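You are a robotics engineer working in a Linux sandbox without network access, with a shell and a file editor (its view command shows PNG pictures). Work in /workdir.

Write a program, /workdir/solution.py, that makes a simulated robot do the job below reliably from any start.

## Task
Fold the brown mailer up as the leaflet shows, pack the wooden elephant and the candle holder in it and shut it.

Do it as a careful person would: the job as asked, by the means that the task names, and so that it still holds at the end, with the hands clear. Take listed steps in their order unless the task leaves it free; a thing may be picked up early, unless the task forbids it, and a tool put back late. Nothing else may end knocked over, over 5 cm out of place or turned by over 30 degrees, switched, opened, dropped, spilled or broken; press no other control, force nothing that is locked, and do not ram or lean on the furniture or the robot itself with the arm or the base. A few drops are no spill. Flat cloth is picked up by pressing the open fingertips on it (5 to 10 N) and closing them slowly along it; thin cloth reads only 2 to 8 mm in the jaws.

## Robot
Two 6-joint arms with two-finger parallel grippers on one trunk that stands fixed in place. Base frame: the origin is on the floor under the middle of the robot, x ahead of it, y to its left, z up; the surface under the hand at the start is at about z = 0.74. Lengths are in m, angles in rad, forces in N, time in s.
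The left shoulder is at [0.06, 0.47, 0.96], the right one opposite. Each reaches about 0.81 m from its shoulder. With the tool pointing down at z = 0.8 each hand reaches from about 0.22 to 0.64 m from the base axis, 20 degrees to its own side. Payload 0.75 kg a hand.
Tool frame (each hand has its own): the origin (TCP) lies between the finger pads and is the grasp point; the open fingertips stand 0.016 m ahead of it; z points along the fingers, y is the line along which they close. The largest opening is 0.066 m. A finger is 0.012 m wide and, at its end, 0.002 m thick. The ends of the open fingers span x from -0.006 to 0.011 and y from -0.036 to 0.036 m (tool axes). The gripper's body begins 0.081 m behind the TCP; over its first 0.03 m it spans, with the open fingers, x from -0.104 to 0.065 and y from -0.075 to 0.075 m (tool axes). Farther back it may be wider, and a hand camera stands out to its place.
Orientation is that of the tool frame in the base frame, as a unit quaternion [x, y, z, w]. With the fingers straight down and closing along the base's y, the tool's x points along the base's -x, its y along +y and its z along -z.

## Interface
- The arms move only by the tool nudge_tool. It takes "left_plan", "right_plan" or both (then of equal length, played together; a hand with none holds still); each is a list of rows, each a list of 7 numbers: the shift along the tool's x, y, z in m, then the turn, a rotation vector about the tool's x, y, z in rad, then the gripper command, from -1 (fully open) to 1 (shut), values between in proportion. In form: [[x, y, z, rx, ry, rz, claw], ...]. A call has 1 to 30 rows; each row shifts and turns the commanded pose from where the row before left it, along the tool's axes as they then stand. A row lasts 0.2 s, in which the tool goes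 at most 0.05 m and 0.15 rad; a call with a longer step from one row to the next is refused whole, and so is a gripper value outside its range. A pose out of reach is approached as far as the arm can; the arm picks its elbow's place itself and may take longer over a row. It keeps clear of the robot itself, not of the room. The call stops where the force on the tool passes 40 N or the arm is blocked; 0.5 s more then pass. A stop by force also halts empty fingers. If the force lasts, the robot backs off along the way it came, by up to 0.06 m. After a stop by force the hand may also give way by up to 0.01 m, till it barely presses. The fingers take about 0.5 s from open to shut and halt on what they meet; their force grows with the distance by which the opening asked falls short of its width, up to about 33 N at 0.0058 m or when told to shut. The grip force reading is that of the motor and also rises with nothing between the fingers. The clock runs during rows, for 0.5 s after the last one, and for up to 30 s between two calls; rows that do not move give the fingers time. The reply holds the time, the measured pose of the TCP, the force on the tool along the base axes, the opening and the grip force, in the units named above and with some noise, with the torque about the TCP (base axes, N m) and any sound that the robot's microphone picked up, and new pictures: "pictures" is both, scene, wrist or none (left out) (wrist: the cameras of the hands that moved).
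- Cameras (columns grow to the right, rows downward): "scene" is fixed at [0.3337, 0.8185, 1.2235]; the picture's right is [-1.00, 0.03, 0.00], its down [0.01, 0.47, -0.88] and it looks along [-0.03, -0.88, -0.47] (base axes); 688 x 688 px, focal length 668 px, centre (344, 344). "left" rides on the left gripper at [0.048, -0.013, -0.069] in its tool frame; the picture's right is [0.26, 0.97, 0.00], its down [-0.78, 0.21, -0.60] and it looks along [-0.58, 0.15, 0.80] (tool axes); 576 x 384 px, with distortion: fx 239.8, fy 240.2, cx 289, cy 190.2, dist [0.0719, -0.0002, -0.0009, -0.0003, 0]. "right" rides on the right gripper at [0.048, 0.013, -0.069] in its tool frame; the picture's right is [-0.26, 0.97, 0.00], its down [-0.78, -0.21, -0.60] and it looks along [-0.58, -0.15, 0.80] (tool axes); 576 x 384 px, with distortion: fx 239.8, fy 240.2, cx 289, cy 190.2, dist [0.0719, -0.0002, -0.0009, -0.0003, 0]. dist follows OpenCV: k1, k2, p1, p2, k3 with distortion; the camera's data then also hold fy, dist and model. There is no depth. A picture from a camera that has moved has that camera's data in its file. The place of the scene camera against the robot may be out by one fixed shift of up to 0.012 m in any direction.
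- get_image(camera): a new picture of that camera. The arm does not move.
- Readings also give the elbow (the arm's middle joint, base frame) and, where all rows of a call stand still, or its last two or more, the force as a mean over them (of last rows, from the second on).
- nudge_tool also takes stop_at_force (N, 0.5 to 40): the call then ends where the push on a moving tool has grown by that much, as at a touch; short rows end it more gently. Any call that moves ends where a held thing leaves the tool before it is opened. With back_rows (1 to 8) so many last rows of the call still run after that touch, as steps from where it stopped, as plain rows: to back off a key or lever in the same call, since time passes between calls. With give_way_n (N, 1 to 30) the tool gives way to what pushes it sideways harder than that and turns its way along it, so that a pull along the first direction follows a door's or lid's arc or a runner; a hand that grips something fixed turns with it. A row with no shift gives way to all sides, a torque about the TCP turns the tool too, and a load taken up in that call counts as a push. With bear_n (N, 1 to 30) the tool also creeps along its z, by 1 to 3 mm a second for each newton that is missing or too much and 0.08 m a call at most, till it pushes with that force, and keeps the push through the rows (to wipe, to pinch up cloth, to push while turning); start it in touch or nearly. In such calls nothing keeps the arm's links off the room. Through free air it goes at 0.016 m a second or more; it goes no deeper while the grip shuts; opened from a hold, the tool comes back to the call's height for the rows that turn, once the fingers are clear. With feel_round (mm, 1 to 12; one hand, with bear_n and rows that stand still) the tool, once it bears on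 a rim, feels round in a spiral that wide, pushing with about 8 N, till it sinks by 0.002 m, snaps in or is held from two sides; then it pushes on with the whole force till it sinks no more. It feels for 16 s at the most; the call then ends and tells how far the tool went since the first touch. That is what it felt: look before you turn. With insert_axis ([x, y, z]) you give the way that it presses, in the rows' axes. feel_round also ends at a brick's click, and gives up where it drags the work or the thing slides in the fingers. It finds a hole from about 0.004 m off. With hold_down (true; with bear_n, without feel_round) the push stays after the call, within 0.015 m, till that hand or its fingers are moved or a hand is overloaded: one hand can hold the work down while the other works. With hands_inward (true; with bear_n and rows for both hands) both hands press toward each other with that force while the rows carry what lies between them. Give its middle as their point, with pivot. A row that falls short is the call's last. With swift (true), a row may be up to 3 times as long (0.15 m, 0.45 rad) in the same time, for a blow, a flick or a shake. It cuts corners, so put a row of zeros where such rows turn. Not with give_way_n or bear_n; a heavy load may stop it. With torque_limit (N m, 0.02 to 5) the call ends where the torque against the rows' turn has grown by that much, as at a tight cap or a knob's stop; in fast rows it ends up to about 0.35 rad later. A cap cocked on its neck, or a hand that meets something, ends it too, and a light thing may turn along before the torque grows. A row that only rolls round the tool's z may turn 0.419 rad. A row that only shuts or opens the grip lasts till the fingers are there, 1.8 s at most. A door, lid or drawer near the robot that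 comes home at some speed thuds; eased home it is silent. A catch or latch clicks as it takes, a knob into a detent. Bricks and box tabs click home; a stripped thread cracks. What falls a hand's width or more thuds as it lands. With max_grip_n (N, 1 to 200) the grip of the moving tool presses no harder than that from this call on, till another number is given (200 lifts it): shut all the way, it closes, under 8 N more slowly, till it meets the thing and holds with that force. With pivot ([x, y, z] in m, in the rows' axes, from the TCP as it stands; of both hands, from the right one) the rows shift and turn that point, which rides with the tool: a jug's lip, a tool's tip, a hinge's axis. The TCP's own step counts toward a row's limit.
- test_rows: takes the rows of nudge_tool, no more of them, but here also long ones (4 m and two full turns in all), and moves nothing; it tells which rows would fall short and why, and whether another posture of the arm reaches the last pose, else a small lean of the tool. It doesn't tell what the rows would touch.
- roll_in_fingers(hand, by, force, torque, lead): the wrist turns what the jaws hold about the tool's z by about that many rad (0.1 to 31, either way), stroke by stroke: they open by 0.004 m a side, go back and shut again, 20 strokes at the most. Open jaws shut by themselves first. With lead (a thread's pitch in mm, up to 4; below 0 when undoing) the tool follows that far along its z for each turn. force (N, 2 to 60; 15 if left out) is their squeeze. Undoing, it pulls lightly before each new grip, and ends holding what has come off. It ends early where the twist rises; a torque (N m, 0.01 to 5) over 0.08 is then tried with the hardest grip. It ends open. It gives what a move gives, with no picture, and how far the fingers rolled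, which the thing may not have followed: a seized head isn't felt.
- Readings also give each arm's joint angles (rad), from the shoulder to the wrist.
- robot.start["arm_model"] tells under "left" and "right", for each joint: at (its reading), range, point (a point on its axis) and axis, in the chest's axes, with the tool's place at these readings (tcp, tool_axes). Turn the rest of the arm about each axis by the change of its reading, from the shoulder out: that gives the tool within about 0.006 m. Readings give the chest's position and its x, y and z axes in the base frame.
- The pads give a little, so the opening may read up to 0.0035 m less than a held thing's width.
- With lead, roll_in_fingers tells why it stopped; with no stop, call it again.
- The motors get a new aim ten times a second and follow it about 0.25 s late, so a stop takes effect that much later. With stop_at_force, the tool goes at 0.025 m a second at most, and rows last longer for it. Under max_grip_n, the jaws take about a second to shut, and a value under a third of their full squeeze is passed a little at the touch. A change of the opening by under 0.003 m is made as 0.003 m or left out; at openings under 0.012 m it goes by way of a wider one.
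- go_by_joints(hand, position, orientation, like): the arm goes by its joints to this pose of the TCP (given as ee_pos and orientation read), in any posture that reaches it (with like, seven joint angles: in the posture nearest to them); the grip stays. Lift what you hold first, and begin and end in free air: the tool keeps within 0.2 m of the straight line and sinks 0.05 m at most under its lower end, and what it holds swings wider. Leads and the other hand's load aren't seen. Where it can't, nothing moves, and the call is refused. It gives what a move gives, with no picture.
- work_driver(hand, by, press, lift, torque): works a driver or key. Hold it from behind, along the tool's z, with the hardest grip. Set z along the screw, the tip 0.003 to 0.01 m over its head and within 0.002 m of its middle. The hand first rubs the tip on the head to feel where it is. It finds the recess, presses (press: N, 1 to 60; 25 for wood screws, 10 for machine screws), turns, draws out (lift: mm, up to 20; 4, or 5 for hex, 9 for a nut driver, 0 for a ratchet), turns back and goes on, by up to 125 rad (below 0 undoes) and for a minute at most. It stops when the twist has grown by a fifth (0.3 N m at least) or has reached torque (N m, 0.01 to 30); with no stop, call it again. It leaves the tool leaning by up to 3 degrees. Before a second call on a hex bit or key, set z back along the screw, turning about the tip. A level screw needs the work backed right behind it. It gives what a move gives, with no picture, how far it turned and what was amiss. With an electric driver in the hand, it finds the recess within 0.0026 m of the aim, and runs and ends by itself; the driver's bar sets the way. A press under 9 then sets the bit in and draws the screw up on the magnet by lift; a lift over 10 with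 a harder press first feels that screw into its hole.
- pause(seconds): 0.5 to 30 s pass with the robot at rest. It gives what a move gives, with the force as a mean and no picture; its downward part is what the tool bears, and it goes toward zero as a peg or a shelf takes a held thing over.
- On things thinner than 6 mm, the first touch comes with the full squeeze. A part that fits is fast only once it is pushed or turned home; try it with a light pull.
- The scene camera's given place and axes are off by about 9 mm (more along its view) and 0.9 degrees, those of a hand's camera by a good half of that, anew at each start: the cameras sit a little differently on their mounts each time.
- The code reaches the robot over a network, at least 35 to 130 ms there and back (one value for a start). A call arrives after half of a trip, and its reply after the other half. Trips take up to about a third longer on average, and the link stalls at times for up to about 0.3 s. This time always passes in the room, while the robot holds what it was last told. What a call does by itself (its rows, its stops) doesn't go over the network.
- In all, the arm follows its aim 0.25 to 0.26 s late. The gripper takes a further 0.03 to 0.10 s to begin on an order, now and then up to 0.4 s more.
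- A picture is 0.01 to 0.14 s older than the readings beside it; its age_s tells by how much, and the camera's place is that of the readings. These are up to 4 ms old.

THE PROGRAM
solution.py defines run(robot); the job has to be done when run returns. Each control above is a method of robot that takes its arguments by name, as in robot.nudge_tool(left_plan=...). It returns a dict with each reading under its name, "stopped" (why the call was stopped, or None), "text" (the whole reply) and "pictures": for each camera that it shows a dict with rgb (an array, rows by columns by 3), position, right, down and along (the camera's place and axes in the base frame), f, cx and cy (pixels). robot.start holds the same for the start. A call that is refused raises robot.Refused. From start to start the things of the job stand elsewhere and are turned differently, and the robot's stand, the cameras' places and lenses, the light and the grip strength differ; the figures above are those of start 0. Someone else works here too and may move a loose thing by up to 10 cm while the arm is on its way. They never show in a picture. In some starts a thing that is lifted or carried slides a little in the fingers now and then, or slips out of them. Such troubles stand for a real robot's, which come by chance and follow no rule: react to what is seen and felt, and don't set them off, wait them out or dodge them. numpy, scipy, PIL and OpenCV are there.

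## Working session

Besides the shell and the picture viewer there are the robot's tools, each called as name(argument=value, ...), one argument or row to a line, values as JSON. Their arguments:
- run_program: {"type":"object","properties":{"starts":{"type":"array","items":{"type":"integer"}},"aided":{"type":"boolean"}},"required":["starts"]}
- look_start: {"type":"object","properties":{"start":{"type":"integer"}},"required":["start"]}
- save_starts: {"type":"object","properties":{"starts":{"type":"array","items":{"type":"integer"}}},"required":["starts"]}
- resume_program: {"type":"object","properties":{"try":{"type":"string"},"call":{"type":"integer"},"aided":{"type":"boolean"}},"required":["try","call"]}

Start 0 reads:
time: 0.0
left_ee_pos: [0.275, 0.0915, 1.0716]
left_orientation: [0.001, 1.0, 0.005, -0.004]
left_wrist_force: [0.0, -0.1, -0.8]
left_ft_torque: [-0.04, -0.03, 0.02]
left_grip_width: 0.0659
left_gripper_force: 0.1
left_joint angles: [1.052, 0.281, 0.0, 1.157, 0.002, 1.716, 1.051]
left_elbow: [0.1289, 0.348, 1.2319]
right_ee_pos: [0.2718, -0.1006, 1.0698]
right_orientation: [-0.001, 1.0, -0.004, -0.004]
right_wrist_force: [0.3, -0.4, 0.9]
right_ft_torque: [-0.02, 0.02, -0.02]
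right_grip_width: 0.0659
right_gripper_force: 0.0
right_joint angles: [1.049, 0.244, 0.0, 1.216, 0.003, 1.693, 1.047]
right_elbow: [0.1249, -0.3569, 1.2371]
chest position: [0.0001, -0.0, 0.96]
chest axes: [[1.0, 0.0, 0.0], [0.0, 1.0, 0.0], [0.0, 0.0, 1.0]]
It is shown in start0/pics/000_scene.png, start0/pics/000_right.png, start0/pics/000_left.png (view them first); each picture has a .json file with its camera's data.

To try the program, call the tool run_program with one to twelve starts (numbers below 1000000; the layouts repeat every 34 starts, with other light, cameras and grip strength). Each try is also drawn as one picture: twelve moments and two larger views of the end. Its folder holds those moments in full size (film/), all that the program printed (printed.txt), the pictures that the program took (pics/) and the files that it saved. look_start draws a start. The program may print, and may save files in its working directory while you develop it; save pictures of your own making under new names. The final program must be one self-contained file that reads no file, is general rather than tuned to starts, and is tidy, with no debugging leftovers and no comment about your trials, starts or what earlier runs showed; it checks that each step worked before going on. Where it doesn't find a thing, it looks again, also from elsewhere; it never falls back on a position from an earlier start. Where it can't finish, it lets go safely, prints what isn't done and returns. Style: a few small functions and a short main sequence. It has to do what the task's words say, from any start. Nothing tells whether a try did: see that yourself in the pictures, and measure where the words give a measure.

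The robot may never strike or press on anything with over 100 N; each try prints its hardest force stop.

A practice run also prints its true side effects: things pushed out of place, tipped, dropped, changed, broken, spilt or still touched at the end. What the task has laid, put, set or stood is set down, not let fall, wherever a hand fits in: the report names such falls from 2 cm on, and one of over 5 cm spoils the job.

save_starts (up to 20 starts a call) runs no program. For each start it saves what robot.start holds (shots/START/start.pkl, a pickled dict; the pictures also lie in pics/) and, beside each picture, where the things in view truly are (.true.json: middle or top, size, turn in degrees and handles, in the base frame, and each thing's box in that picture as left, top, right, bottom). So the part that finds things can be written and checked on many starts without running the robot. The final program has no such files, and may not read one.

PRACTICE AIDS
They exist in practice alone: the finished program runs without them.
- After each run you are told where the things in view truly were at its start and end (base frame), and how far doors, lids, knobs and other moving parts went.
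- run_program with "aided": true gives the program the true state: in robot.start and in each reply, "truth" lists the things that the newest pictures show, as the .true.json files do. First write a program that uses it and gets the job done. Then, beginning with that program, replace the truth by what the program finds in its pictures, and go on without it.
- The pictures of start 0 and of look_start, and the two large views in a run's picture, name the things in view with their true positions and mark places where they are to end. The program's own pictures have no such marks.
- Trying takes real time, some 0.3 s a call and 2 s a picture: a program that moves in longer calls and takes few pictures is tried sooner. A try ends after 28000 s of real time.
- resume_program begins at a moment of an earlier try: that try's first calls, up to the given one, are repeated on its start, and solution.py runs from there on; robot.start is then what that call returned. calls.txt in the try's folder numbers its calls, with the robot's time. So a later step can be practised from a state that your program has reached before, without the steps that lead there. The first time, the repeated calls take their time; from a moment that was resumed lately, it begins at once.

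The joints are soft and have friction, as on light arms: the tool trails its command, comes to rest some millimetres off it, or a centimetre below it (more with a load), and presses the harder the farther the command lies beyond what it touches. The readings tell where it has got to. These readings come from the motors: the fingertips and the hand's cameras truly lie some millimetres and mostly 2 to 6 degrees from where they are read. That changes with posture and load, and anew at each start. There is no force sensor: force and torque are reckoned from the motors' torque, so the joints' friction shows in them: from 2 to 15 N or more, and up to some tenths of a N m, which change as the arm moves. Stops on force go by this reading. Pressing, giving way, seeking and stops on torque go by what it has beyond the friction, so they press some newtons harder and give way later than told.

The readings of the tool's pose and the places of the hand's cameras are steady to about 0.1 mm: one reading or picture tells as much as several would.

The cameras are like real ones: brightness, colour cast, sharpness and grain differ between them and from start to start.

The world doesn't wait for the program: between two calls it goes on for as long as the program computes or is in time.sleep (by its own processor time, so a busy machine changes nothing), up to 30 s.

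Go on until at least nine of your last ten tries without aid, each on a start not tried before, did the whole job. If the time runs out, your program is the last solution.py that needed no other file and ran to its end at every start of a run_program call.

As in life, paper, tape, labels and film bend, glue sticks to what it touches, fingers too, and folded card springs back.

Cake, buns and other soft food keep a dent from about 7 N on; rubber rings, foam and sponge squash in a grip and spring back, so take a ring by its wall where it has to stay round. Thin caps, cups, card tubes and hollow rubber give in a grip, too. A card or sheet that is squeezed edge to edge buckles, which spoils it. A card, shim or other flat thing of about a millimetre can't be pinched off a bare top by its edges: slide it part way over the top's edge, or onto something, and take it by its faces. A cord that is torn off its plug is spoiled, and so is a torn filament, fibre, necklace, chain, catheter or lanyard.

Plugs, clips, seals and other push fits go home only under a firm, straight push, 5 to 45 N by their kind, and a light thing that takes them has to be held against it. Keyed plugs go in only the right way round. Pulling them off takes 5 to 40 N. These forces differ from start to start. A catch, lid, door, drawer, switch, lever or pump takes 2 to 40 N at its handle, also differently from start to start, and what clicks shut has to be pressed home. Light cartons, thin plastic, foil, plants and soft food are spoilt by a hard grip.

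```bash
cd /workdir; ls -laR . | head -60; cat start0/pics/*.json; nproc; free -g; python3 -V
```

```text
.:
total 16
drwxr-xr-x  4 agent agent 4096 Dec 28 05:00 .
drwxr-xr-x 22 root  root  4096 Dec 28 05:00 ..
drwxr-xr-x  2 agent agent 4096 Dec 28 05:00 pics
drwxr-xr-x  3 agent agent 4096 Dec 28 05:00 start0

./pics:
total 8
drwxr-xr-x 2 agent agent 4096 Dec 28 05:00 .
drwxr-xr-x 4 agent agent 4096 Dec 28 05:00 ..

./start0:
total 12
drwxr-xr-x 3 agent agent 4096 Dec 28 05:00 .
drwxr-xr-x 4 agent agent 4096 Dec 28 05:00 ..
drwxr-xr-x 2 agent agent 4096 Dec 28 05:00 pics

./start0/pics:
total 1204
drwxr-xr-x 2 agent agent   4096 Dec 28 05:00 .
drwxr-xr-x 3 agent agent   4096 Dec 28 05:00 ..
-rw-r--r-- 1 agent agent    274 Jan  1  1970 000_left.json
-rw-r--r-- 1 agent agent 302459 Jan  1  1970 000_left.png
-rw-r--r-- 1 agent agent    280 Jan  1  1970 000_right.json
-rw-r--r-- 1 agent agent 355605 Jan  1  1970 000_right.png
-rw-r--r-- 1 agent agent    198 Jan  1  1970 000_scene.json
-rw-r--r-- 1 agent agent 548961 Jan  1  1970 000_scene.png
{"position": [0.2283, 0.0778, 1.1417], "right": [-0.254, 0.9671, 0.0119], "down": [0.7806, 0.1977, 0.593], "along": [0.5712, 0.16, -0.8051], "f": 239.8, "cx": 289.0, "cy": 190.2, "fy": 240.2, "dist": [0.0719, -0.0002, -0.0009, -0.0003, 0], "model": "radial", "age_s": 0.043}{"position": [0.2239, -0.0875, 1.139], "right": [0.2552, 0.9668, -0.0111], "down": [0.7811, -0.1993, 0.5917], "along": [0.5699, -0.1597, -0.8061], "f": 239.8, "cx": 289.0, "cy": 190.2, "fy": 240.2, "dist": [0.0719, -0.0002, -0.0009, -0.0003, 0], "model": "radial", "age_s": 0.024}{"position": [0.3337, 0.8185, 1.2235], "right": [-0.9996, 0.0293, 0.0], "down": [0.0139, 0.4739, -0.8805], "along": [-0.0258, -0.8801, -0.4741], "f": 668.3, "cx": 344.0, "cy": 344.0, "age_s":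 0.067}2
               total        used        free      shared  buff/cache   available
Mem:               3           0           3           0           0           3
Swap:              0           0           0
Python 3.13.15
```

View /workdir/start0/pics/000_scene.png

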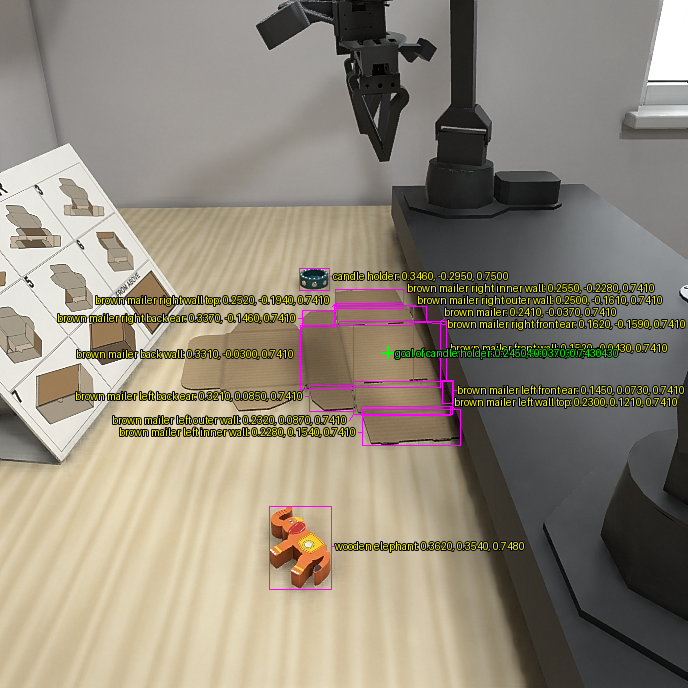

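View /workdir/start0/pics/000_right.png

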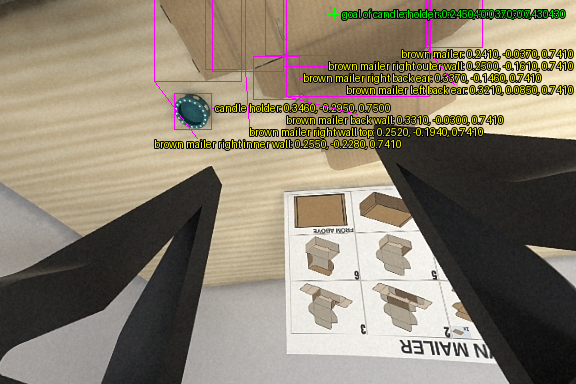

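View /workdir/start0/pics/000_left.png

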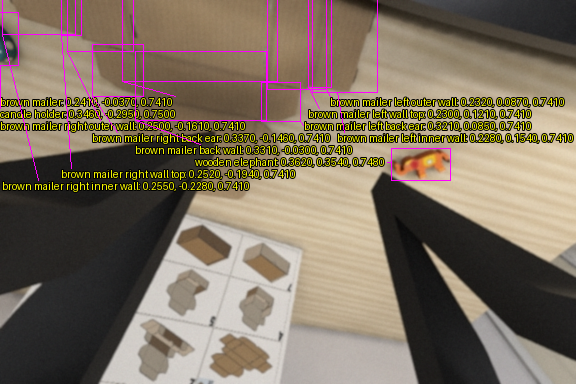

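save_starts(
  starts=[0,1,2,3,4,5,6,7,8,9,10,11,12,13,14,15,16,17,18,19],
)

```text
shots/0: start.pkl, pics/000_scene.true.json, pics/000_right.true.json, pics/000_left.true.json
shots/1: start.pkl, pics/000_scene.true.json, pics/000_right.true.json, pics/000_left.true.json
shots/2: start.pkl, pics/000_scene.true.json, pics/000_right.true.json, pics/000_left.true.json
shots/3: start.pkl, pics/000_scene.true.json, pics/000_right.true.json, pics/000_left.true.json
shots/4: start.pkl, pics/000_scene.true.json, pics/000_right.true.json, pics/000_left.true.json
shots/5: start.pkl, pics/000_scene.true.json, pics/000_right.true.json, pics/000_left.true.json
shots/6: start.pkl, pics/000_scene.true.json, pics/000_right.true.json, pics/000_left.true.json
shots/7: start.pkl, pics/000_scene.true.json, pics/000_right.true.json, pics/000_left.true.json
shots/8: start.pkl, pics/000_scene.true.json, pics/000_right.true.json, pics/000_left.true.json
shots/9: start.pkl, pics/000_scene.true.json, pics/000_right.true.json, pics/000_left.true.json
shots/10: start.pkl, pics/000_scene.true.json, pics/000_right.true.json, pics/000_left.true.json
shots/11: start.pkl, pics/000_scene.true.json, pics/000_right.true.json, pics/000_left.true.json
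shots/12: start.pkl, pics/000_scene.true.json, pics/000_right.true.json, pics/000_left.true.json
shots/13: start.pkl, pics/000_scene.true.json, pics/000_right.true.json, pics/000_left.true.json
shots/14: start.pkl, pics/000_scene.true.json, pics/000_right.true.json, pics/000_left.true.json
shots/15: start.pkl, pics/000_scene.true.json, pics/000_right.true.json, pics/000_left.true.json
shots/16: start.pkl, pics/000_scene.true.json, pics/000_right.true.json, pics/000_left.true.json
shots/17: start.pkl, pics/000_scene.true.json, pics/000_right.true.json, pics/000_left.true.json
shots/18: start.pkl, pics/000_scene.true.json, pics/000_right.true.json, pics/000_left.true.json
shots/19: start.pkl, pics/000_scene.true.json, pics/000_right.true.json, pics/000_left.true.json
```

look_start(
  start=1,
)

```text
time: 0.0
left_ee_pos: [0.3221, 0.1479, 1.0635]
left_orientation: [0.0, 1.0, 0.004, -0.004]
left_wrist_force: [-0.2, 0.3, -0.3]
left_ft_torque: [0.01, -0.02, -0.02]
left_grip_width: 0.066
left_gripper_force: 0.0
left_joint angles: [0.888, 0.202, 0.0, 1.299, 0.0, 1.653, 0.887]
left_elbow: [0.135, 0.3778, 1.2419]
right_ee_pos: [0.3846, -0.1632, 0.9806]
right_orientation: [-0.002, 1.0, -0.004, -0.004]
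right_wrist_force: [0.6, -0.3, -0.4]
right_ft_torque: [0.0, 0.02, -0.02]
right_grip_width: 0.066
right_gripper_force: 0.0
right_joint angles: [0.757, 0.326, 0.0, 1.393, 0.0, 1.435, 0.754]
right_elbow: [0.1711, -0.3648, 1.2251]
chest position: [-0.0, 0.0, 0.9601]
chest axes: [[1.0, 0.0004, 0.0], [-0.0004, 1.0, 0.0], [0.0, 0.0, 1.0]]
pictures: runs/002_start1/pics/000_scene.png, runs/002_start1/pics/000_right.png, runs/002_start1/pics/000_left.png
```

```bash
cd /workdir; cat shots/0/pics/000_scene.true.json | python3 -m json.tool --compact | head -c 9000; echo; python3 -c "
import pickle,pprint
d=pickle.load(open('shots/0/start.pkl','rb'))
for k,v in d.items():
    if k=='pictures':
        for c,p in v.items(): print(c,{a:(b if a!='rgb' else b.shape) for a,b in p.items()})
    else: print(k,v)
"; pip list 2>/dev/null
```

```text
{"time_s":0.0,"things":[{"name":"brown mailer","centre":[0.241,-0.037,0.741],"size":[0.186,0.118,0.003],"yaw":-86.0,"tilt":0,"foot_top_z":[0.74,0.743],"box":[339,321,440,387]},{"name":"wooden elephant","centre":[0.362,0.354,0.748],"size":[0.086,0.052,0.017],"yaw":130.0,"tilt":0,"foot_top_z":[0.74,0.757],"box":[269,506,331,589]},{"name":"brown mailer inside","top":[0.245,-0.037,0.743],"size":[0.142,0.091],"yaw":-86.0},{"name":"candle holder","centre":[0.346,-0.295,0.75],"size":[0.053,0.053,0.02],"yaw":-88.0,"tilt":0,"foot_top_z":[0.74,0.76],"box":[299,268,329,290]},{"name":"brown mailer right outer wall","centre":[0.25,-0.161,0.741],"moves":"turns","axis":[-1.0,-0.07,0.0],"pivot":[0.248,-0.13,0.741],"now":-0.0,"shut_open":[90.0,0.0],"box":[334,305,413,325]},{"name":"brown mailer left outer wall","centre":[0.232,0.087,0.741],"moves":"turns","axis":[1.0,0.07,0.0],"pivot":[0.235,0.056,0.741],"now":-0.0,"shut_open":[90.0,0.0],"box":[353,381,452,414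]},{"name":"brown mailer right back ear","centre":[0.337,-0.146,0.741],"handles":[[0.335,-0.167,0.741]],"moves":"turns","axis":[-1.0,-0.07,0.0],"pivot":[0.338,-0.12,0.741],"now":0.0,"shut_open":[90.0,0.0],"box":[302,310,337,327]},{"name":"brown mailer left wall top","centre":[0.23,0.121,0.741],"moves":"turns","axis":[1.0,0.07,0.0],"pivot":[0.23,0.117,0.741],"now":0.0,"shut_open":[90.0,0.0],"box":[361,406,450,415]},{"name":"brown mailer left back ear","centre":[0.321,0.085,0.741],"handles":[[0.316,0.106,0.741]],"moves":"turns","axis":[1.0,0.07,0.0],"pivot":[0.325,0.059,0.741],"now":0.0,"shut_open":[90.0,0.0],"box":[309,385,355,411]},{"name":"brown mailer back wall","centre":[0.331,-0.03,0.741],"moves":"turns","axis":[0.07,-1.0,0.0],"pivot":[0.3,-0.033,0.741],"now":-0.0,"shut_open":[90.0,0.0],"box":[300,325,353,389]},{"name":"brown mailer left inner wall","centre":[0.228,0.154,0.741],"handles":[[0.226,0.176,0.741]],"moves":"turns","axis":[1.0,0.07,0.0],"pivot":[0.23,0.124,0.741],"now":0.0,"shut_open":[90.0,0.0],"box":[362,409,460,445]},{"name":"brown mailer right wall top","centre":[0.252,-0.194,0.741],"moves":"turns","axis":[-1.0,-0.07,0.0],"pivot":[0.252,-0.191,0.741],"now":0.0,"shut_open":[90.0,0.0],"box":[336,303,403,308]},{"name":"brown mailer right front ear","centre":[0.162,-0.159,0.741],"handles":[[0.167,-0.179,0.741]],"moves":"turns","axis":[-1.0,-0.07,0.0],"pivot":[0.158,-0.133,0.741],"now":-0.0,"shut_open":[90.0,0.0],"box":[409,306,426,322]},{"name":"brown mailer front wall","centre":[0.152,-0.043,0.741],"moves":"turns","axis":[-0.07,1.0,0.0],"pivot":[0.182,-0.041,0.741],"now":0.0,"shut_open":[90.0,0.0],"box":[413,321,446,381]},{"name":"brown mailer right inner wall","centre":[0.255,-0.228,0.741],"handles":[[0.256,-0.25,0.741]],"moves":"turns","axis":[-1.0,-0.07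,0.0],"pivot":[0.253,-0.198,0.741],"now":0.0,"shut_open":[90.0,0.0],"box":[335,289,403,306]},{"name":"brown mailer left front ear","centre":[0.145,0.073,0.741],"handles":[[0.147,0.094,0.741]],"moves":"turns","axis":[1.0,0.07,0.0],"pivot":[0.145,0.046,0.741],"now":-0.0,"shut_open":[90.0,0.0],"box":[442,380,453,403]}]}

stopped None
text time: 0.0
left_ee_pos: [0.275, 0.0915, 1.0716]
left_orientation: [0.001, 1.0, 0.005, -0.004]
left_wrist_force: [0.0, -0.1, -0.8]
left_ft_torque: [-0.04, -0.03, 0.02]
left_grip_width: 0.0659
left_gripper_force: 0.1
left_joint angles: [1.052, 0.281, 0.0, 1.157, 0.002, 1.716, 1.051]
left_elbow: [0.1289, 0.348, 1.2319]
right_ee_pos: [0.2718, -0.1006, 1.0698]
right_orientation: [-0.001, 1.0, -0.004, -0.004]
right_wrist_force: [0.3, -0.4, 0.9]
right_ft_torque: [-0.02, 0.02, -0.02]
right_grip_width: 0.0659
right_gripper_force: 0.0
right_joint angles: [1.049, 0.244, 0.0, 1.216, 0.003, 1.693, 1.047]
right_elbow: [0.1249, -0.3569, 1.2371]
chest position: [0.0001, -0.0, 0.96]
chest axes: [[1.0, 0.0, 0.0], [0.0, 1.0, 0.0], [0.0, 0.0, 1.0]]
time 0.0
left_ee_pos [0.275, 0.0915, 1.0716]
left_orientation [0.001, 1.0, 0.005, -0.004]
left_wrist_force [0.0, -0.1, -0.8]
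left_ft_torque [-0.04, -0.03, 0.02]
left_grip_width 0.0659
left_gripper_force 0.1
left_joint angles [1.052, 0.281, 0.0, 1.157, 0.002, 1.716, 1.051]
left_elbow [0.1289, 0.348, 1.2319]
right_ee_pos [0.2718, -0.1006, 1.0698]
right_orientation [-0.001, 1.0, -0.004, -0.004]
right_wrist_force [0.3, -0.4, 0.9]
right_ft_torque [-0.02, 0.02, -0.02]
right_grip_width 0.0659
right_gripper_force 0.0
right_joint angles [1.049, 0.244, 0.0, 1.216, 0.003, 1.693, 1.047]
right_elbow [0.1249, -0.3569, 1.2371]
chest position [0.0001, -0.0, 0.96]
chest axes [[1.0, 0.0, 0.0], [0.0, 1.0, 0.0], [0.0, 0.0, 1.0]]
scene {'position': array([0.3337, 0.8185, 1.2235]), 'right': array([-0.9996,  0.0293,  0.    ]), 'down': array([ 0.0139,  0.4739, -0.8805]), 'along': array([-0.0258, -0.8801, -0.4741]), 'f': 668.3, 'cx': 344.0, 'cy': 344.0, 'age_s': 0.067, 'rgb': (688, 688, 3)}
right {'position': array([ 0.2239, -0.0875,  1.139 ]), 'right': array([ 0.2552,  0.9668, -0.0111]), 'down': array([ 0.7811, -0.1993,  0.5917]), 'along': array([ 0.5699, -0.1597, -0.8061]), 'f': 239.8, 'cx': 289.0, 'cy': 190.2, 'fy': 240.2, 'dist': array([ 0.0719, -0.0002, -0.0009, -0.0003,  0.    ]), 'model': 'radial', 'age_s': 0.024, 'rgb': (384, 576, 3)}
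left {'position': array([0.2283, 0.0778, 1.1417]), 'right': array([-0.254 ,  0.9671,  0.0119]), 'down': array([0.7806, 0.1977, 0.593 ]), 'along': array([ 0.5712,  0.16  , -0.8051]), 'f': 239.8, 'cx': 289.0, 'cy': 190.2, 'fy': 240.2, 'dist': array([ 0.0719, -0.0002, -0.0009, -0.0003,  0.    ]), 'model': 'radial', 'age_s': 0.043, 'rgb': (384, 576, 3)}
arm_model {'left': {'at': [1.05296, 0.28082, 0.0, 1.15715, 0.00209, 1.71636, 1.05069], 'range': [[-3.05433, 3.05433], [-1.81514, 1.22173], [0.0, 0.0], [0.03491, 3.10669], [-3.05433, 3.05433], [-1.8326, 2.19911], [-3.05433, 3.05433]], 'point': [[0.06, 0.47, -0.048], [0.06, 0.47, 0.0], [0.06, 0.47, 0.0], [0.1295, 0.348, 0.2717], [0.2276, 0.1758, 0.2982], [0.2767, 0.0897, 0.3115], [0.2758, 0.0907, 0.2067]], 'axis': [[0.0, 0.0, -1.0], [0.8689, 0.495, 0.0], [0.0, 0.0, 0.0], [0.8689, 0.495, 0.0], [-0.4907, 0.8612, -0.1324], [0.869, 0.4948, -0.0021], [0.0081, -0.0101, 0.9999]], 'slides': [False, False, False, False, False, False, False], 'tcp': [0.2751, 0.0917, 0.1117], 'tool_axes': [[-1.0, 0.0017, 0.0074], [0.0018, 0.9999, 0.0101], [-0.0073, 0.0101, -0.9999]]}, 'right': {'at': [1.04912, 0.244, 0.0, 1.21702, 0.00367, 1.69332, 1.04755], 'range': [[-3.05433, 3.05433], [-1.81514, 1.22173], [0.0, 0.0], [0.03491, 3.10669], [-3.05433, 3.05433], [-1.8326, 2.19911], [-3.05433, 3.05433]], 'point': [[0.06, -0.47, -0.0481], [0.06, -0.47, 0.0], [0.06, -0.47, 0.0], [0.1249, -0.3571, 0.2767], [0.224, -0.1847, 0.2987], [0.2735, -0.0986, 0.3096], [0.2725, -0.0995, 0.2049]], 'axis': [[0.0, 0.0, 1.0], [-0.8669, 0.4984, 0.0], [0.0, 0.0, 0.0], [-0.8669, 0.4984, 0.0], [0.4954, 0.8617, 0.1096], [-0.8671, 0.4981, 0.0036], [-0.0095, -0.0093, -0.9999]], 'slides': [False, False, False, False, False, False, False], 'tcp': [0.2717, -0.1004, 0.1099], 'tool_axes':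 [[-1.0, -0.0011, 0.0087], [-0.0012, 1.0, -0.0093], [-0.0087, -0.0093, -0.9999]]}}
```

View /workdir/runs/002_start1/pics/000_scene.png

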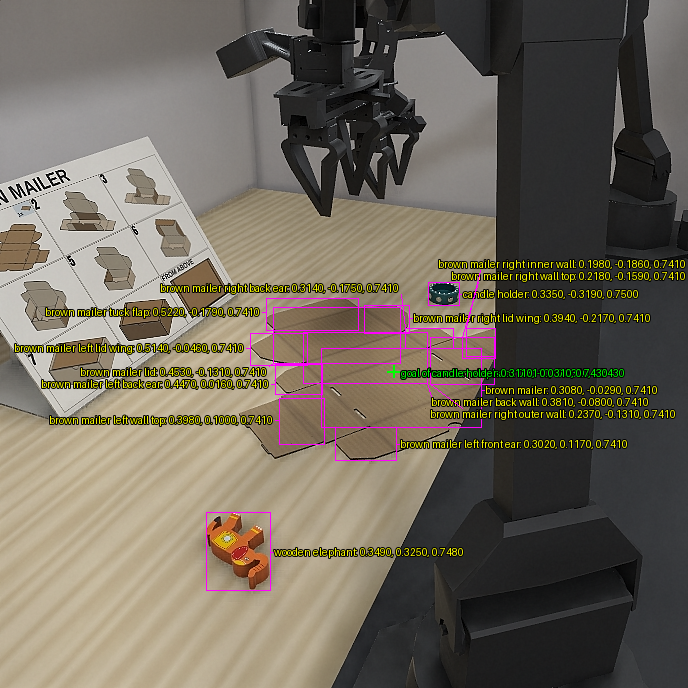

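save_starts(
  starts=[20,21,22,23,24,25,26,27,28,29,30,31,32,33,34,35,36,37,38,39],
)

```text
shots/20: start.pkl, pics/000_scene.true.json, pics/000_right.true.json, pics/000_left.true.json
shots/21: start.pkl, pics/000_scene.true.json, pics/000_right.true.json, pics/000_left.true.json
shots/22: start.pkl, pics/000_scene.true.json, pics/000_right.true.json, pics/000_left.true.json
shots/23: start.pkl, pics/000_scene.true.json, pics/000_right.true.json, pics/000_left.true.json
shots/24: start.pkl, pics/000_scene.true.json, pics/000_right.true.json, pics/000_left.true.json
shots/25: start.pkl, pics/000_scene.true.json, pics/000_right.true.json, pics/000_left.true.json
shots/26: start.pkl, pics/000_scene.true.json, pics/000_right.true.json, pics/000_left.true.json
shots/27: start.pkl, pics/000_scene.true.json, pics/000_right.true.json, pics/000_left.true.json
shots/28: start.pkl, pics/000_scene.true.json, pics/000_right.true.json, pics/000_left.true.json
shots/29: start.pkl, pics/000_scene.true.json, pics/000_right.true.json, pics/000_left.true.json
shots/30: start.pkl, pics/000_scene.true.json, pics/000_right.true.json, pics/000_left.true.json
shots/31: start.pkl, pics/000_scene.true.json, pics/000_right.true.json, pics/000_left.true.json
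shots/32: start.pkl, pics/000_scene.true.json, pics/000_right.true.json, pics/000_left.true.json
shots/33: start.pkl, pics/000_scene.true.json, pics/000_right.true.json, pics/000_left.true.json
shots/34: start.pkl, pics/000_scene.true.json, pics/000_right.true.json, pics/000_left.true.json
shots/35: start.pkl, pics/000_scene.true.json, pics/000_right.true.json, pics/000_left.true.json
shots/36: start.pkl, pics/000_scene.true.json, pics/000_right.true.json, pics/000_left.true.json
shots/37: start.pkl, pics/000_scene.true.json, pics/000_right.true.json, pics/000_left.true.json
shots/38: start.pkl, pics/000_scene.true.json, pics/000_right.true.json, pics/000_left.true.json
shots/39: start.pkl, pics/000_scene.true.json, pics/000_right.true.json, pics/000_left.true.json
```

```bash
cd /workdir; cat > tab.py <<'E'
import json,pickle,glob,numpy as np
for s in range(40):
    T={}
    for c in('scene','left','right'):
        for t in json.load(open(f'shots/{s}/pics/000_{c}.true.json'))['things']: T[t['name']]=t
    d=pickle.load(open(f'shots/{s}/start.pkl','rb'))
    m=T.get('brown mailer',{});e=T.get('wooden elephant',{});c=T.get('candle holder',{})
    print(s,m.get('centre'),m.get('size'),m.get('yaw'),'|E',e.get('centre'),e.get('size'),e.get('yaw'),'|C',c.get('centre'),c.get('size'),'|cam',d['pictures']['scene']['position'].round(2),round(d['pictures']['scene']['f']), [n for n in T if not n.startswith('brown') and n not in('wooden elephant','candle holder')], d['arm_model']['left']['point'][1], d['chest position'])
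E
python3 tab.py; python3 -c "import cv2,scipy,numpy;print(cv2.__version__,scipy.__version__,numpy.__version__)"; python3 -c "import mujoco"; python3 -c "import matplotlib"; which gcc g++ cc
```

```text
0 [0.241, -0.037, 0.741] [0.186, 0.118, 0.003] -86.0 |E [0.362, 0.354, 0.748] [0.086, 0.052, 0.017] 130.0 |C [0.346, -0.295, 0.75] [0.053, 0.053, 0.02] |cam [0.33 0.82 1.22] 668 [] [0.06, 0.47, 0.0] [0.0001, -0.0, 0.96]
1 [0.308, -0.029, 0.741] [0.186, 0.118, 0.003] -125.0 |E [0.349, 0.325, 0.748] [0.086, 0.052, 0.017] -15.0 |C [0.335, -0.319, 0.75] [0.053, 0.053, 0.02] |cam [0.04 0.73 1.26] 681 [] [0.06, 0.47, 0.0] [-0.0, 0.0, 0.9601]
2 [0.241, 0.026, 0.741] [0.186, 0.118, 0.003] -72.0 |E [0.297, 0.448, 0.748] [0.086, 0.052, 0.017] 67.0 |C [0.331, -0.235, 0.75] [0.053, 0.053, 0.02] |cam [0.2  1.28 1.35] 945 [] [0.06, 0.47, 0.0] [-0.0002, 0.0001, 0.96]
3 [0.317, -0.011, 0.741] [0.186, 0.118, 0.003] -65.0 |E [0.37, 0.319, 0.748] [0.086, 0.052, 0.017] -83.0 |C [0.359, -0.317, 0.75] [0.053, 0.053, 0.02] |cam [0.07 0.74 1.22] 684 [] [0.06, 0.47, 0.0] [0.0, -0.0002, 0.9599]
4 [0.252, 0.057, 0.741] [0.186, 0.118, 0.003] -55.0 |E [0.3, 0.363, 0.748] [0.086, 0.052, 0.017] 56.0 |C [0.284, -0.232, 0.75] [0.053, 0.053, 0.02] |cam [0.1  0.87 1.12] 683 [] [0.06, 0.47, 0.0] [0.0002, -0.0001, 0.9599]
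5 [0.315, -0.041, 0.741] [0.186, 0.118, 0.003] -87.0 |E [0.385, 0.263, 0.748] [0.086, 0.052, 0.017] -159.0 |C [0.342, -0.339, 0.75] [0.053, 0.053, 0.02] |cam [ 0.18 -0.46  2.07] 945 [] [0.06, 0.47, 0.0] [-0.0001, 0.0002, 0.96]
6 [0.271, 0.011, 0.741] [0.186, 0.118, 0.003] -117.0 |E [0.288, 0.389, 0.748] [0.086, 0.052, 0.017] -160.0 |C [0.321, -0.273, 0.75] [0.053, 0.053, 0.02] |cam [0.04 0.83 1.25] 700 [] [0.06, 0.47, 0.0] [-0.0, 0.0001, 0.9601]
7 [0.304, -0.154, 0.741] [0.186, 0.118, 0.003] -108.0 |E [0.356, 0.292, 0.748] [0.086, 0.052, 0.017] 174.0 |C [0.336, -0.397, 0.75] [0.053, 0.053, 0.02] |cam [0.07 0.73 1.21] 728 [] [0.06, 0.47, 0.0] [-0.0001, 0.0, 0.9602]
8 [0.256, 0.086, 0.741] [0.186, 0.118, 0.003] -67.0 |E [0.306, 0.4, 0.748] [0.086, 0.052, 0.017] 175.0 |C [0.328, -0.244, 0.75] [0.053, 0.053, 0.02] |cam [0.26 0.94 1.08] 718 [] [0.06, 0.47, 0.0] [-0.0001, -0.0001, 0.9602]
9 [0.262, 0.006, 0.741] [0.186, 0.118, 0.003] -54.0 |E [0.35, 0.362, 0.748] [0.086, 0.052, 0.017] 122.0 |C [0.324, -0.265, 0.75] [0.053, 0.053, 0.02] |cam [0.12 0.82 1.15] 858 [] [0.06, 0.47, 0.0] [-0.0, 0.0001, 0.9601]
10 [0.342, -0.065, 0.741] [0.186, 0.118, 0.003] -68.0 |E [0.454, 0.29, 0.748] [0.086, 0.052, 0.017] 40.0 |C [0.398, -0.348, 0.75] [0.053, 0.053, 0.02] |cam [0.15 0.76 1.07] 642 [] [0.06, 0.47, 0.0] [0.0001, -0.0, 0.9601]
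11 [0.303, -0.074, 0.741] [0.186, 0.118, 0.003] -111.0 |E [0.358, 0.246, 0.748] [0.086, 0.052, 0.017] -144.0 |C [0.381, -0.321, 0.75] [0.053, 0.053, 0.02] |cam [0.12 0.76 1.18] 780 [] [0.06, 0.47, 0.0] [0.0, 0.0001, 0.9599]
12 [0.309, 0.073, 0.741] [0.186, 0.118, 0.003] -72.0 |E [0.295, 0.397, 0.748] [0.086, 0.052, 0.017] 111.0 |C [0.306, -0.282, 0.75] [0.053, 0.053, 0.02] |cam [0.14 0.05 1.79] 576 [] [0.06, 0.47, 0.0] [0.0001, -0.0001, 0.96]
13 [0.288, 0.063, 0.741] [0.186, 0.118, 0.003] -56.0 |E [0.381, 0.389, 0.748] [0.086, 0.052, 0.017] 78.0 |C [0.349, -0.239, 0.75] [0.053, 0.053, 0.02] |cam [0.23 0.86 1.22] 680 [] [0.06, 0.47, 0.0] [-0.0001, 0.0001, 0.96]
14 [0.319, -0.108, 0.741] [0.186, 0.118, 0.003] -82.0 |E [0.407, 0.196, 0.748] [0.086, 0.052, 0.017] -47.0 |C [0.444, -0.32, 0.75] [0.053, 0.053, 0.02] |cam [ 0.15 -0.14  1.68] 675 [] [0.06, 0.47, 0.0] [0.0, 0.0001, 0.96]
15 [0.286, -0.051, 0.741] [0.186, 0.118, 0.003] -105.0 |E [0.388, 0.267, 0.748] [0.086, 0.052, 0.017] 119.0 |C [0.39, -0.335, 0.75] [0.053, 0.053, 0.02] |cam [0.21 0.72 1.23] 612 [] [0.06, 0.47, 0.0] [-0.0001, -0.0001, 0.9599]
16 [0.282, -0.049, 0.741] [0.186, 0.118, 0.003] -114.0 |E [0.343, 0.301, 0.748] [0.086, 0.052, 0.017] 178.0 |C [0.338, -0.33, 0.75] [0.053, 0.053, 0.02] |cam [0.1  0.73 1.25] 622 [] [0.06, 0.47, 0.0] [0.0, 0.0001, 0.9602]
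17 [0.295, -0.094, 0.741] [0.186, 0.118, 0.003] -65.0 |E [0.29, 0.241, 0.748] [0.086, 0.052, 0.017] 107.0 |C [0.289, -0.348, 0.75] [0.053, 0.053, 0.02] |cam [0.16 0.76 1.14] 882 [] [0.06, 0.47, 0.0] [0.0, -0.0001, 0.9602]
18 [0.304, 0.103, 0.741] [0.186, 0.118, 0.003] -67.0 |E [0.355, 0.383, 0.748] [0.086, 0.052, 0.017] -163.0 |C [0.335, -0.284, 0.75] [0.053, 0.053, 0.02] |cam [0.05 0.82 1.19] 869 [] [0.06, 0.47, 0.0] [0.0001, -0.0002, 0.9599]
19 [0.267, -0.023, 0.741] [0.186, 0.118, 0.003] -125.0 |E [0.352, 0.285, 0.748] [0.086, 0.052, 0.017] -19.0 |C [0.338, -0.356, 0.75] [0.053, 0.053, 0.02] |cam [0.09 0.76 1.14] 930 [] [0.06, 0.47, 0.0] [0.0, 0.0001, 0.96]
20 [0.318, -0.1, 0.741] [0.186, 0.118, 0.003] -111.0 |E [0.352, 0.316, 0.748] [0.086, 0.052, 0.017] 164.0 |C [0.377, -0.335, 0.75] [0.053, 0.053, 0.02] |cam [0.08 0.75 1.22] 703 [] [0.06, 0.47, 0.0] [0.0, -0.0, 0.96]
21 [0.339, -0.061, 0.741] [0.186, 0.118, 0.003] -67.0 |E [0.398, 0.263, 0.748] [0.086, 0.052, 0.017] -174.0 |C [0.431, -0.339, 0.75] [0.053, 0.053, 0.02] |cam [0.17 0.73 1.13] 610 [] [0.06, 0.47, 0.0] [-0.0, 0.0001, 0.9601]
22 [0.294, 0.028, 0.741] [0.186, 0.118, 0.003] -85.0 |E [0.352, 0.386, 0.748] [0.086, 0.052, 0.017] 142.0 |C [0.401, -0.245, 0.75] [0.053, 0.053, 0.02] |cam [0.36 0.94 1.08] 589 [] [0.06, 0.47, 0.0] [-0.0002, 0.0, 0.9602]
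23 [0.252, 0.005, 0.741] [0.186, 0.118, 0.003] -78.0 |E [0.316, 0.352, 0.748] [0.086, 0.052, 0.017] 28.0 |C [0.31, -0.289, 0.75] [0.053, 0.053, 0.02] |cam [0.22 0.85 1.15] 662 [] [0.06, 0.47, 0.0] [0.0, -0.0, 0.9601]
24 [0.272, -0.015, 0.741] [0.186, 0.118, 0.003] -118.0 |E [0.354, 0.262, 0.748] [0.086, 0.052, 0.017] -31.0 |C [0.3, -0.294, 0.75] [0.053, 0.053, 0.02] |cam [0.28 0.77 1.08] 670 [] [0.06, 0.47, 0.0] [-0.0001, -0.0001, 0.96]
25 [0.366, 0.056, 0.741] [0.186, 0.118, 0.003] -55.0 |E [0.399, 0.365, 0.748] [0.086, 0.052, 0.017] -127.0 |C [0.383, -0.206, 0.75] [0.053, 0.053, 0.02] |cam [0.37 0.92 1.07] 595 [] [0.06, 0.47, 0.0] [-0.0, -0.0001, 0.9599]
26 [0.315, 0.005, 0.741] [0.186, 0.118, 0.003] -109.0 |E [0.349, 0.396, 0.748] [0.086, 0.052, 0.017] -98.0 |C [0.384, -0.21, 0.75] [0.053, 0.053, 0.02] |cam [0.35 0.95 1.07] 586 [] [0.06, 0.47, 0.0] [0.0001, 0.0001, 0.96]
27 [0.302, 0.108, 0.741] [0.186, 0.118, 0.003] -63.0 |E [0.341, 0.414, 0.748] [0.086, 0.052, 0.017] 55.0 |C [0.293, -0.225, 0.75] [0.053, 0.053, 0.02] |cam [0.19 0.96 1.14] 701 [] [0.06, 0.47, 0.0] [-0.0001, 0.0, 0.9602]
28 [0.322, 0.067, 0.741] [0.186, 0.118, 0.003] -72.0 |E [0.344, 0.346, 0.748] [0.086, 0.052, 0.017] -146.0 |C [0.373, -0.289, 0.75] [0.053, 0.053, 0.02] |cam [0.3  0.87 1.05] 628 [] [0.06, 0.47, 0.0] [0.0, -0.0, 0.9599]
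29 [0.323, -0.083, 0.741] [0.186, 0.118, 0.003] -52.0 |E [0.359, 0.281, 0.748] [0.086, 0.052, 0.017] -96.0 |C [0.365, -0.317, 0.75] [0.053, 0.053, 0.02] |cam [0.15 0.76 1.13] 688 [] [0.06, 0.47, 0.0] [-0.0001, 0.0, 0.96]
30 [0.252, 0.003, 0.741] [0.186, 0.118, 0.003] -89.0 |E [0.347, 0.401, 0.748] [0.086, 0.052, 0.017] 133.0 |C [0.298, -0.265, 0.75] [0.053, 0.053, 0.02] |cam [0.3  0.91 1.23] 664 [] [0.06, 0.47, 0.0] [-0.0001, 0.0, 0.96]
31 [0.309, 0.039, 0.741] [0.186, 0.118, 0.003] -74.0 |E [0.398, 0.346, 0.748] [0.086, 0.052, 0.017] -159.0 |C [0.346, -0.274, 0.75] [0.053, 0.053, 0.02] |cam [ 0.08 -0.11  1.74] 696 [] [0.06, 0.47, 0.0] [0.0001, -0.0001, 0.96]
32 [0.311, -0.021, 0.741] [0.186, 0.118, 0.003] -106.0 |E [0.354, 0.294, 0.748] [0.086, 0.052, 0.017] 11.0 |C [0.355, -0.293, 0.75] [0.053, 0.053, 0.02] |cam [0.23 0.76 1.23] 637 [] [0.06, 0.47, 0.0] [0.0, -0.0002, 0.9599]
33 [0.295, 0.107, 0.741] [0.186, 0.118, 0.003] -119.0 |E [0.325, 0.387, 0.748] [0.086, 0.052, 0.017] -67.0 |C [0.323, -0.242, 0.75] [0.053, 0.053, 0.02] |cam [0.39 0.93 1.08] 714 [] [0.06, 0.47, 0.0] [0.0001, -0.0001, 0.96]
34 [0.241, -0.037, 0.741] [0.186, 0.118, 0.003] -86.0 |E [0.362, 0.354, 0.748] [0.086, 0.052, 0.017] 130.0 |C [0.347, -0.295, 0.75] [0.053, 0.053, 0.02] |cam [0.08 0.77 1.25] 674 [] [0.06, 0.47, 0.0] [-0.0001, -0.0001, 0.96]
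35 [0.308, -0.029, 0.741] [0.186, 0.118, 0.003] -125.0 |E [0.349, 0.325, 0.748] [0.086, 0.052, 0.017] -15.0 |C [0.335, -0.319, 0.75] [0.053, 0.053, 0.02] |cam [0.1  0.78 1.18] 882 [] [0.06, 0.47, 0.0] [0.0001, 0.0001, 0.9601]
36 [0.241, 0.026, 0.741] [0.186, 0.118, 0.003] -72.0 |E [0.296, 0.448, 0.748] [0.086, 0.052, 0.017] 68.0 |C [0.331, -0.235, 0.75] [0.053, 0.053, 0.02] |cam [0.36 0.99 1.11] 725 [] [0.06, 0.47, 0.0] [-0.0, 0.0001, 0.9601]
37 [0.317, -0.011, 0.741] [0.186, 0.118, 0.003] -65.0 |E [0.37, 0.319, 0.748] [0.086, 0.052, 0.017] -83.0 |C [0.359, -0.317, 0.75] [0.053, 0.053, 0.02] |cam [-0.02 -0.12  2.04] 853 [] [0.06, 0.47, 0.0] [-0.0002, 0.0001, 0.9599]
38 [0.252, 0.057, 0.741] [0.186, 0.118, 0.003] -55.0 |E [0.3, 0.363, 0.748] [0.086, 0.052, 0.017] 56.0 |C [0.284, -0.232, 0.75] [0.053, 0.053, 0.02] |cam [0.04 0.81 1.24] 654 [] [0.06, 0.47, 0.0] [-0.0001, 0.0001, 0.9602]
39 [0.315, -0.041, 0.741] [0.186, 0.118, 0.003] -87.0 |E [0.385, 0.263, 0.748] [0.086, 0.052, 0.017] -159.0 |C [0.342, -0.339, 0.75] [0.053, 0.053, 0.02] |cam [ 0.04 -0.08  1.74] 646 [] [0.06, 0.47, 0.0] [0.0003, 0.0, 0.96]
4.12.0 1.16.1 2.3.5Traceback (most recent call last):
  File "<string>", line 1, in <module>
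    import matplotlib
ModuleNotFoundError: No module named 'matplotlib'
which: no gcc in (/usr/local/sbin:/usr/local/bin:/usr/sbin:/usr/bin:/sbin:/bin)
which: no g++ in (/usr/local/sbin:/usr/local/bin:/usr/sbin:/usr/bin:/sbin:/bin)
which: no cc in (/usr/local/sbin:/usr/local/bin:/usr/sbin:/usr/bin:/sbin:/bin)
```

```bash
cd /workdir; python3 -c "import mujoco;print(mujoco.__version__)"; python3 - <<'E'
import importlib.metadata as m
print(sorted((d.metadata['Name'],d.version) for d in m.distributions()))
E
python3 - <<'E'
import cv2,numpy as np
ims=[cv2.resize(cv2.imread(f'/workdir/shots/{s}/pics/000_scene.png'),(400,400),interpolation=cv2.INTER_AREA) for s in range(20)]
cv2.imwrite('/workdir/pics/m_scene.png',np.vstack([np.hstack(ims[i*5:i*5+5]) for i in range(4)]))
E
python3 - <<'E'
import json
T={}
for s in (1,5,12,14,39):
  for c in('scene','left','right'):
    for t in json.load(open(f'/workdir/shots/{s}/pics/000_{c}.true.json'))['things']:
        T.setdefault(s,{})[t['name']]=t
for n,t in T[5].items(): print(t)
print()
for n,t in T[12].items(): print(t)
E
```

```text
3.10.0
[('PyOpenGL', '3.1.10'), ('absl-py', '2.2.2'), ('etils', '1.12.0'), ('fsspec', '2024.12.0'), ('glfw', '2.10.0'), ('importlib_resources', '6.4.4'), ('mujoco', '3.10.0'), ('numpy', '2.3.5'), ('opencv-python-headless', '4.12.0.88'), ('pillow', '12.3.0'), ('scipy', '1.16.1'), ('typing_extensions', '4.15.0'), ('zipp', '3.21.0')]
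{'name': 'brown mailer', 'centre': [0.315, -0.041, 0.741], 'size': [0.186, 0.118, 0.003], 'yaw': -87.0, 'tilt': 0, 'foot_top_z': [0.74, 0.743]}
{'name': 'wooden elephant', 'centre': [0.385, 0.263, 0.748], 'size': [0.086, 0.052, 0.017], 'yaw': -159.0, 'tilt': 0, 'foot_top_z': [0.74, 0.757]}
{'name': 'brown mailer inside', 'top': [0.319, -0.04, 0.743], 'size': [0.142, 0.091], 'yaw': -87.0}
{'name': 'candle holder', 'centre': [0.342, -0.339, 0.75], 'size': [0.053, 0.053, 0.02], 'yaw': -90.0, 'tilt': 0, 'foot_top_z': [0.74, 0.76], 'box': [163, -9, 226, 46]}
{'name': 'brown mailer right inner wall', 'centre': [0.325, -0.231, 0.741], 'handles': [[0.326, -0.254, 0.741]], 'moves': 'turns', 'axis': [-1.0, -0.05, 0.0], 'pivot': [0.323, -0.201, 0.741], 'now': 0.0, 'shut_open': [90.0, 0.0], 'box': [274, -6, 343, 28]}
{'name': 'brown mailer right wall top', 'centre': [0.323, -0.198, 0.741], 'moves': 'turns', 'axis': [-1.0, -0.05, 0.0], 'pivot': [0.323, -0.195, 0.741], 'now': 0.0, 'shut_open': [90.0, 0.0], 'box': [341, -6, 349, 5]}
{'name': 'brown mailer right back ear', 'centre': [0.409, -0.152, 0.741], 'handles': [[0.406, -0.173, 0.741]], 'moves': 'turns', 'axis': [-1.0, -0.05, 0.0], 'pivot': [0.409, -0.126, 0.741], 'now': 0.0, 'shut_open': [90.0, 0.0], 'box': [359, -9, 421, 54]}
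{'name': 'brown mailer right outer wall', 'centre': [0.321, -0.164, 0.741], 'moves': 'turns', 'axis': [-1.0, -0.05, 0.0], 'pivot': [0.32, -0.134, 0.741], 'now': -0.0, 'shut_open': [90.0, 0.0], 'box': [347, -7, 377, 8]}
{'name': 'brown mailer right lid wing', 'centre': [0.498, -0.136, 0.741], 'handles': [[0.512, -0.156, 0.741]], 'moves': 'turns', 'axis': [-1.0, -0.05, 0.0], 'pivot': [0.494, -0.113, 0.741], 'now': 0.0, 'shut_open': [90.0, 0.0], 'box': [382, 45, 429, 112]}
{'name': 'brown mailer right front ear', 'centre': [0.233, -0.161, 0.741], 'handles': [[0.238, -0.182, 0.741]], 'moves': 'turns', 'axis': [-1.0, -0.05, 0.0], 'pivot': [0.229, -0.135, 0.741], 'now': -0.0, 'shut_open': [90.0, 0.0]}
{'name': 'brown mailer left outer wall', 'centre': [0.308, 0.083, 0.741], 'moves': 'turns', 'axis': [1.0, 0.05, 0.0], 'pivot': [0.31, 0.053, 0.741], 'now': -0.0, 'shut_open': [90.0, 0.0]}
{'name': 'brown mailer left wall top', 'centre': [0.306, 0.117, 0.741], 'moves': 'turns', 'axis': [1.0, 0.05, 0.0], 'pivot': [0.306, 0.114, 0.741], 'now': 0.0, 'shut_open': [90.0, 0.0]}
{'name': 'brown mailer left front ear', 'centre': [0.22, 0.071, 0.741], 'handles': [[0.223, 0.092, 0.741]], 'moves': 'turns', 'axis': [1.0, 0.05, 0.0], 'pivot': [0.22, 0.044, 0.741], 'now': -0.0, 'shut_open': [90.0, 0.0]}
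{'name': 'brown mailer left inner wall', 'centre': [0.304, 0.15, 0.741], 'handles': [[0.303, 0.173, 0.741]], 'moves': 'turns', 'axis': [1.0, 0.05, 0.0], 'pivot': [0.306, 0.12, 0.741], 'now': 0.0, 'shut_open': [90.0, 0.0]}
{'name': 'brown mailer back wall', 'centre': [0.404, -0.036, 0.741], 'moves': 'turns', 'axis': [0.05, -1.0, 0.0], 'pivot': [0.374, -0.037, 0.741], 'now': -0.0, 'shut_open': [90.0, 0.0], 'box': [417, -20, 565, 45]}
{'name': 'brown mailer left back ear', 'centre': [0.397, 0.08, 0.741], 'handles': [[0.391, 0.101, 0.741]], 'moves': 'turns', 'axis': [1.0, 0.05, 0.0], 'pivot': [0.4, 0.054, 0.741], 'now': 0.0, 'shut_open': [90.0, 0.0]}

{'name': 'brown mailer', 'centre': [0.309, 0.073, 0.741], 'size': [0.186, 0.118, 0.003], 'yaw': -72.0, 'tilt': 0, 'foot_top_z': [0.74, 0.743], 'box': [302, -15, 510, 92]}
{'name': 'wooden elephant', 'centre': [0.295, 0.397, 0.748], 'size': [0.086, 0.052, 0.017], 'yaw': 111.0, 'tilt': 0, 'foot_top_z': [0.74, 0.757]}
{'name': 'brown mailer inside', 'top': [0.313, 0.075, 0.743], 'size': [0.142, 0.091], 'yaw': -72.0}
{'name': 'candle holder', 'centre': [0.306, -0.282, 0.75], 'size': [0.053, 0.053, 0.02], 'yaw': -96.0, 'tilt': 0, 'foot_top_z': [0.74, 0.76], 'box': [42, 42, 114, 102]}
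{'name': 'brown mailer right outer wall', 'centre': [0.347, -0.045, 0.741], 'moves': 'turns', 'axis': [-0.95, -0.31, 0.0], 'pivot': [0.338, -0.015, 0.741], 'now': -0.0, 'shut_open': [90.0, 0.0], 'box': [242, -6, 346, 119]}
{'name': 'brown mailer right wall top', 'centre': [0.358, -0.077, 0.741], 'moves': 'turns', 'axis': [-0.95, -0.31, 0.0], 'pivot': [0.357, -0.074, 0.741], 'now': 0.0, 'shut_open': [90.0, 0.0], 'box': [241, 25, 299, 120]}
{'name': 'brown mailer right inner wall', 'centre': [0.368, -0.109, 0.741], 'handles': [[0.375, -0.13, 0.741]], 'moves': 'turns', 'axis': [-0.95, -0.31, 0.0], 'pivot': [0.359, -0.08, 0.741], 'now': 0.0, 'shut_open': [90.0, 0.0], 'box': [201, 27, 295, 140]}
{'name': 'brown mailer left back ear', 'centre': [0.358, 0.211, 0.741], 'handles': [[0.348, 0.229, 0.741]], 'moves': 'turns', 'axis': [0.95, 0.31, 0.0], 'pivot': [0.368, 0.187, 0.741], 'now': 0.0, 'shut_open': [90.0, 0.0], 'box': [530, -24, 609, 37]}
{'name': 'brown mailer left lid wing', 'centre': [0.447, 0.227, 0.741], 'handles': [[0.452, 0.252, 0.741]], 'moves': 'turns', 'axis': [0.95, 0.31, 0.0], 'pivot': [0.452, 0.205, 0.741], 'now': 0.0, 'shut_open': [90.0, 0.0], 'box': [520, 37, 589, 123]}
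{'name': 'brown mailer right front ear', 'centre': [0.261, -0.064, 0.741], 'handles': [[0.271, -0.083, 0.741]], 'moves': 'turns', 'axis': [-0.95, -0.31, 0.0], 'pivot': [0.251, -0.04, 0.741], 'now': -0.0, 'shut_open': [90.0, 0.0], 'box': [240, -6, 268, 9]}
{'name': 'brown mailer right back ear', 'centre': [0.429, -0.01, 0.741], 'handles': [[0.431, -0.031, 0.741]], 'moves': 'turns', 'axis': [-0.95, -0.31, 0.0], 'pivot': [0.423, 0.015, 0.741], 'now': 0.0, 'shut_open': [90.0, 0.0], 'box': [310, 93, 364, 141]}
{'name': 'brown mailer left inner wall', 'centre': [0.251, 0.255, 0.741], 'handles': [[0.244, 0.277, 0.741]], 'moves': 'turns', 'axis': [0.95, 0.31, 0.0], 'pivot': [0.26, 0.227, 0.741], 'now': 0.0, 'shut_open': [90.0, 0.0]}
{'name': 'brown mailer left wall top', 'centre': [0.261, 0.224, 0.741], 'moves': 'turns', 'axis': [0.95, 0.31, 0.0], 'pivot': [0.262, 0.22, 0.741], 'now': 0.0, 'shut_open': [90.0, 0.0]}
{'name': 'brown mailer left outer wall', 'centre': [0.272, 0.191, 0.741], 'moves': 'turns', 'axis': [0.95, 0.31, 0.0], 'pivot': [0.281, 0.162, 0.741], 'now': -0.0, 'shut_open': [90.0, 0.0]}
{'name': 'brown mailer front wall', 'centre': [0.224, 0.046, 0.741], 'moves': 'turns', 'axis': [-0.31, 0.95, 0.0], 'pivot': [0.253, 0.055, 0.741], 'now': 0.0, 'shut_open': [90.0, 0.0]}
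{'name': 'brown mailer back wall', 'centre': [0.395, 0.101, 0.741], 'moves': 'turns', 'axis': [0.31, -0.95, 0.0], 'pivot': [0.366, 0.091, 0.741], 'now': -0.0, 'shut_open': [90.0, 0.0], 'box': [346, -17, 538, 131]}
```

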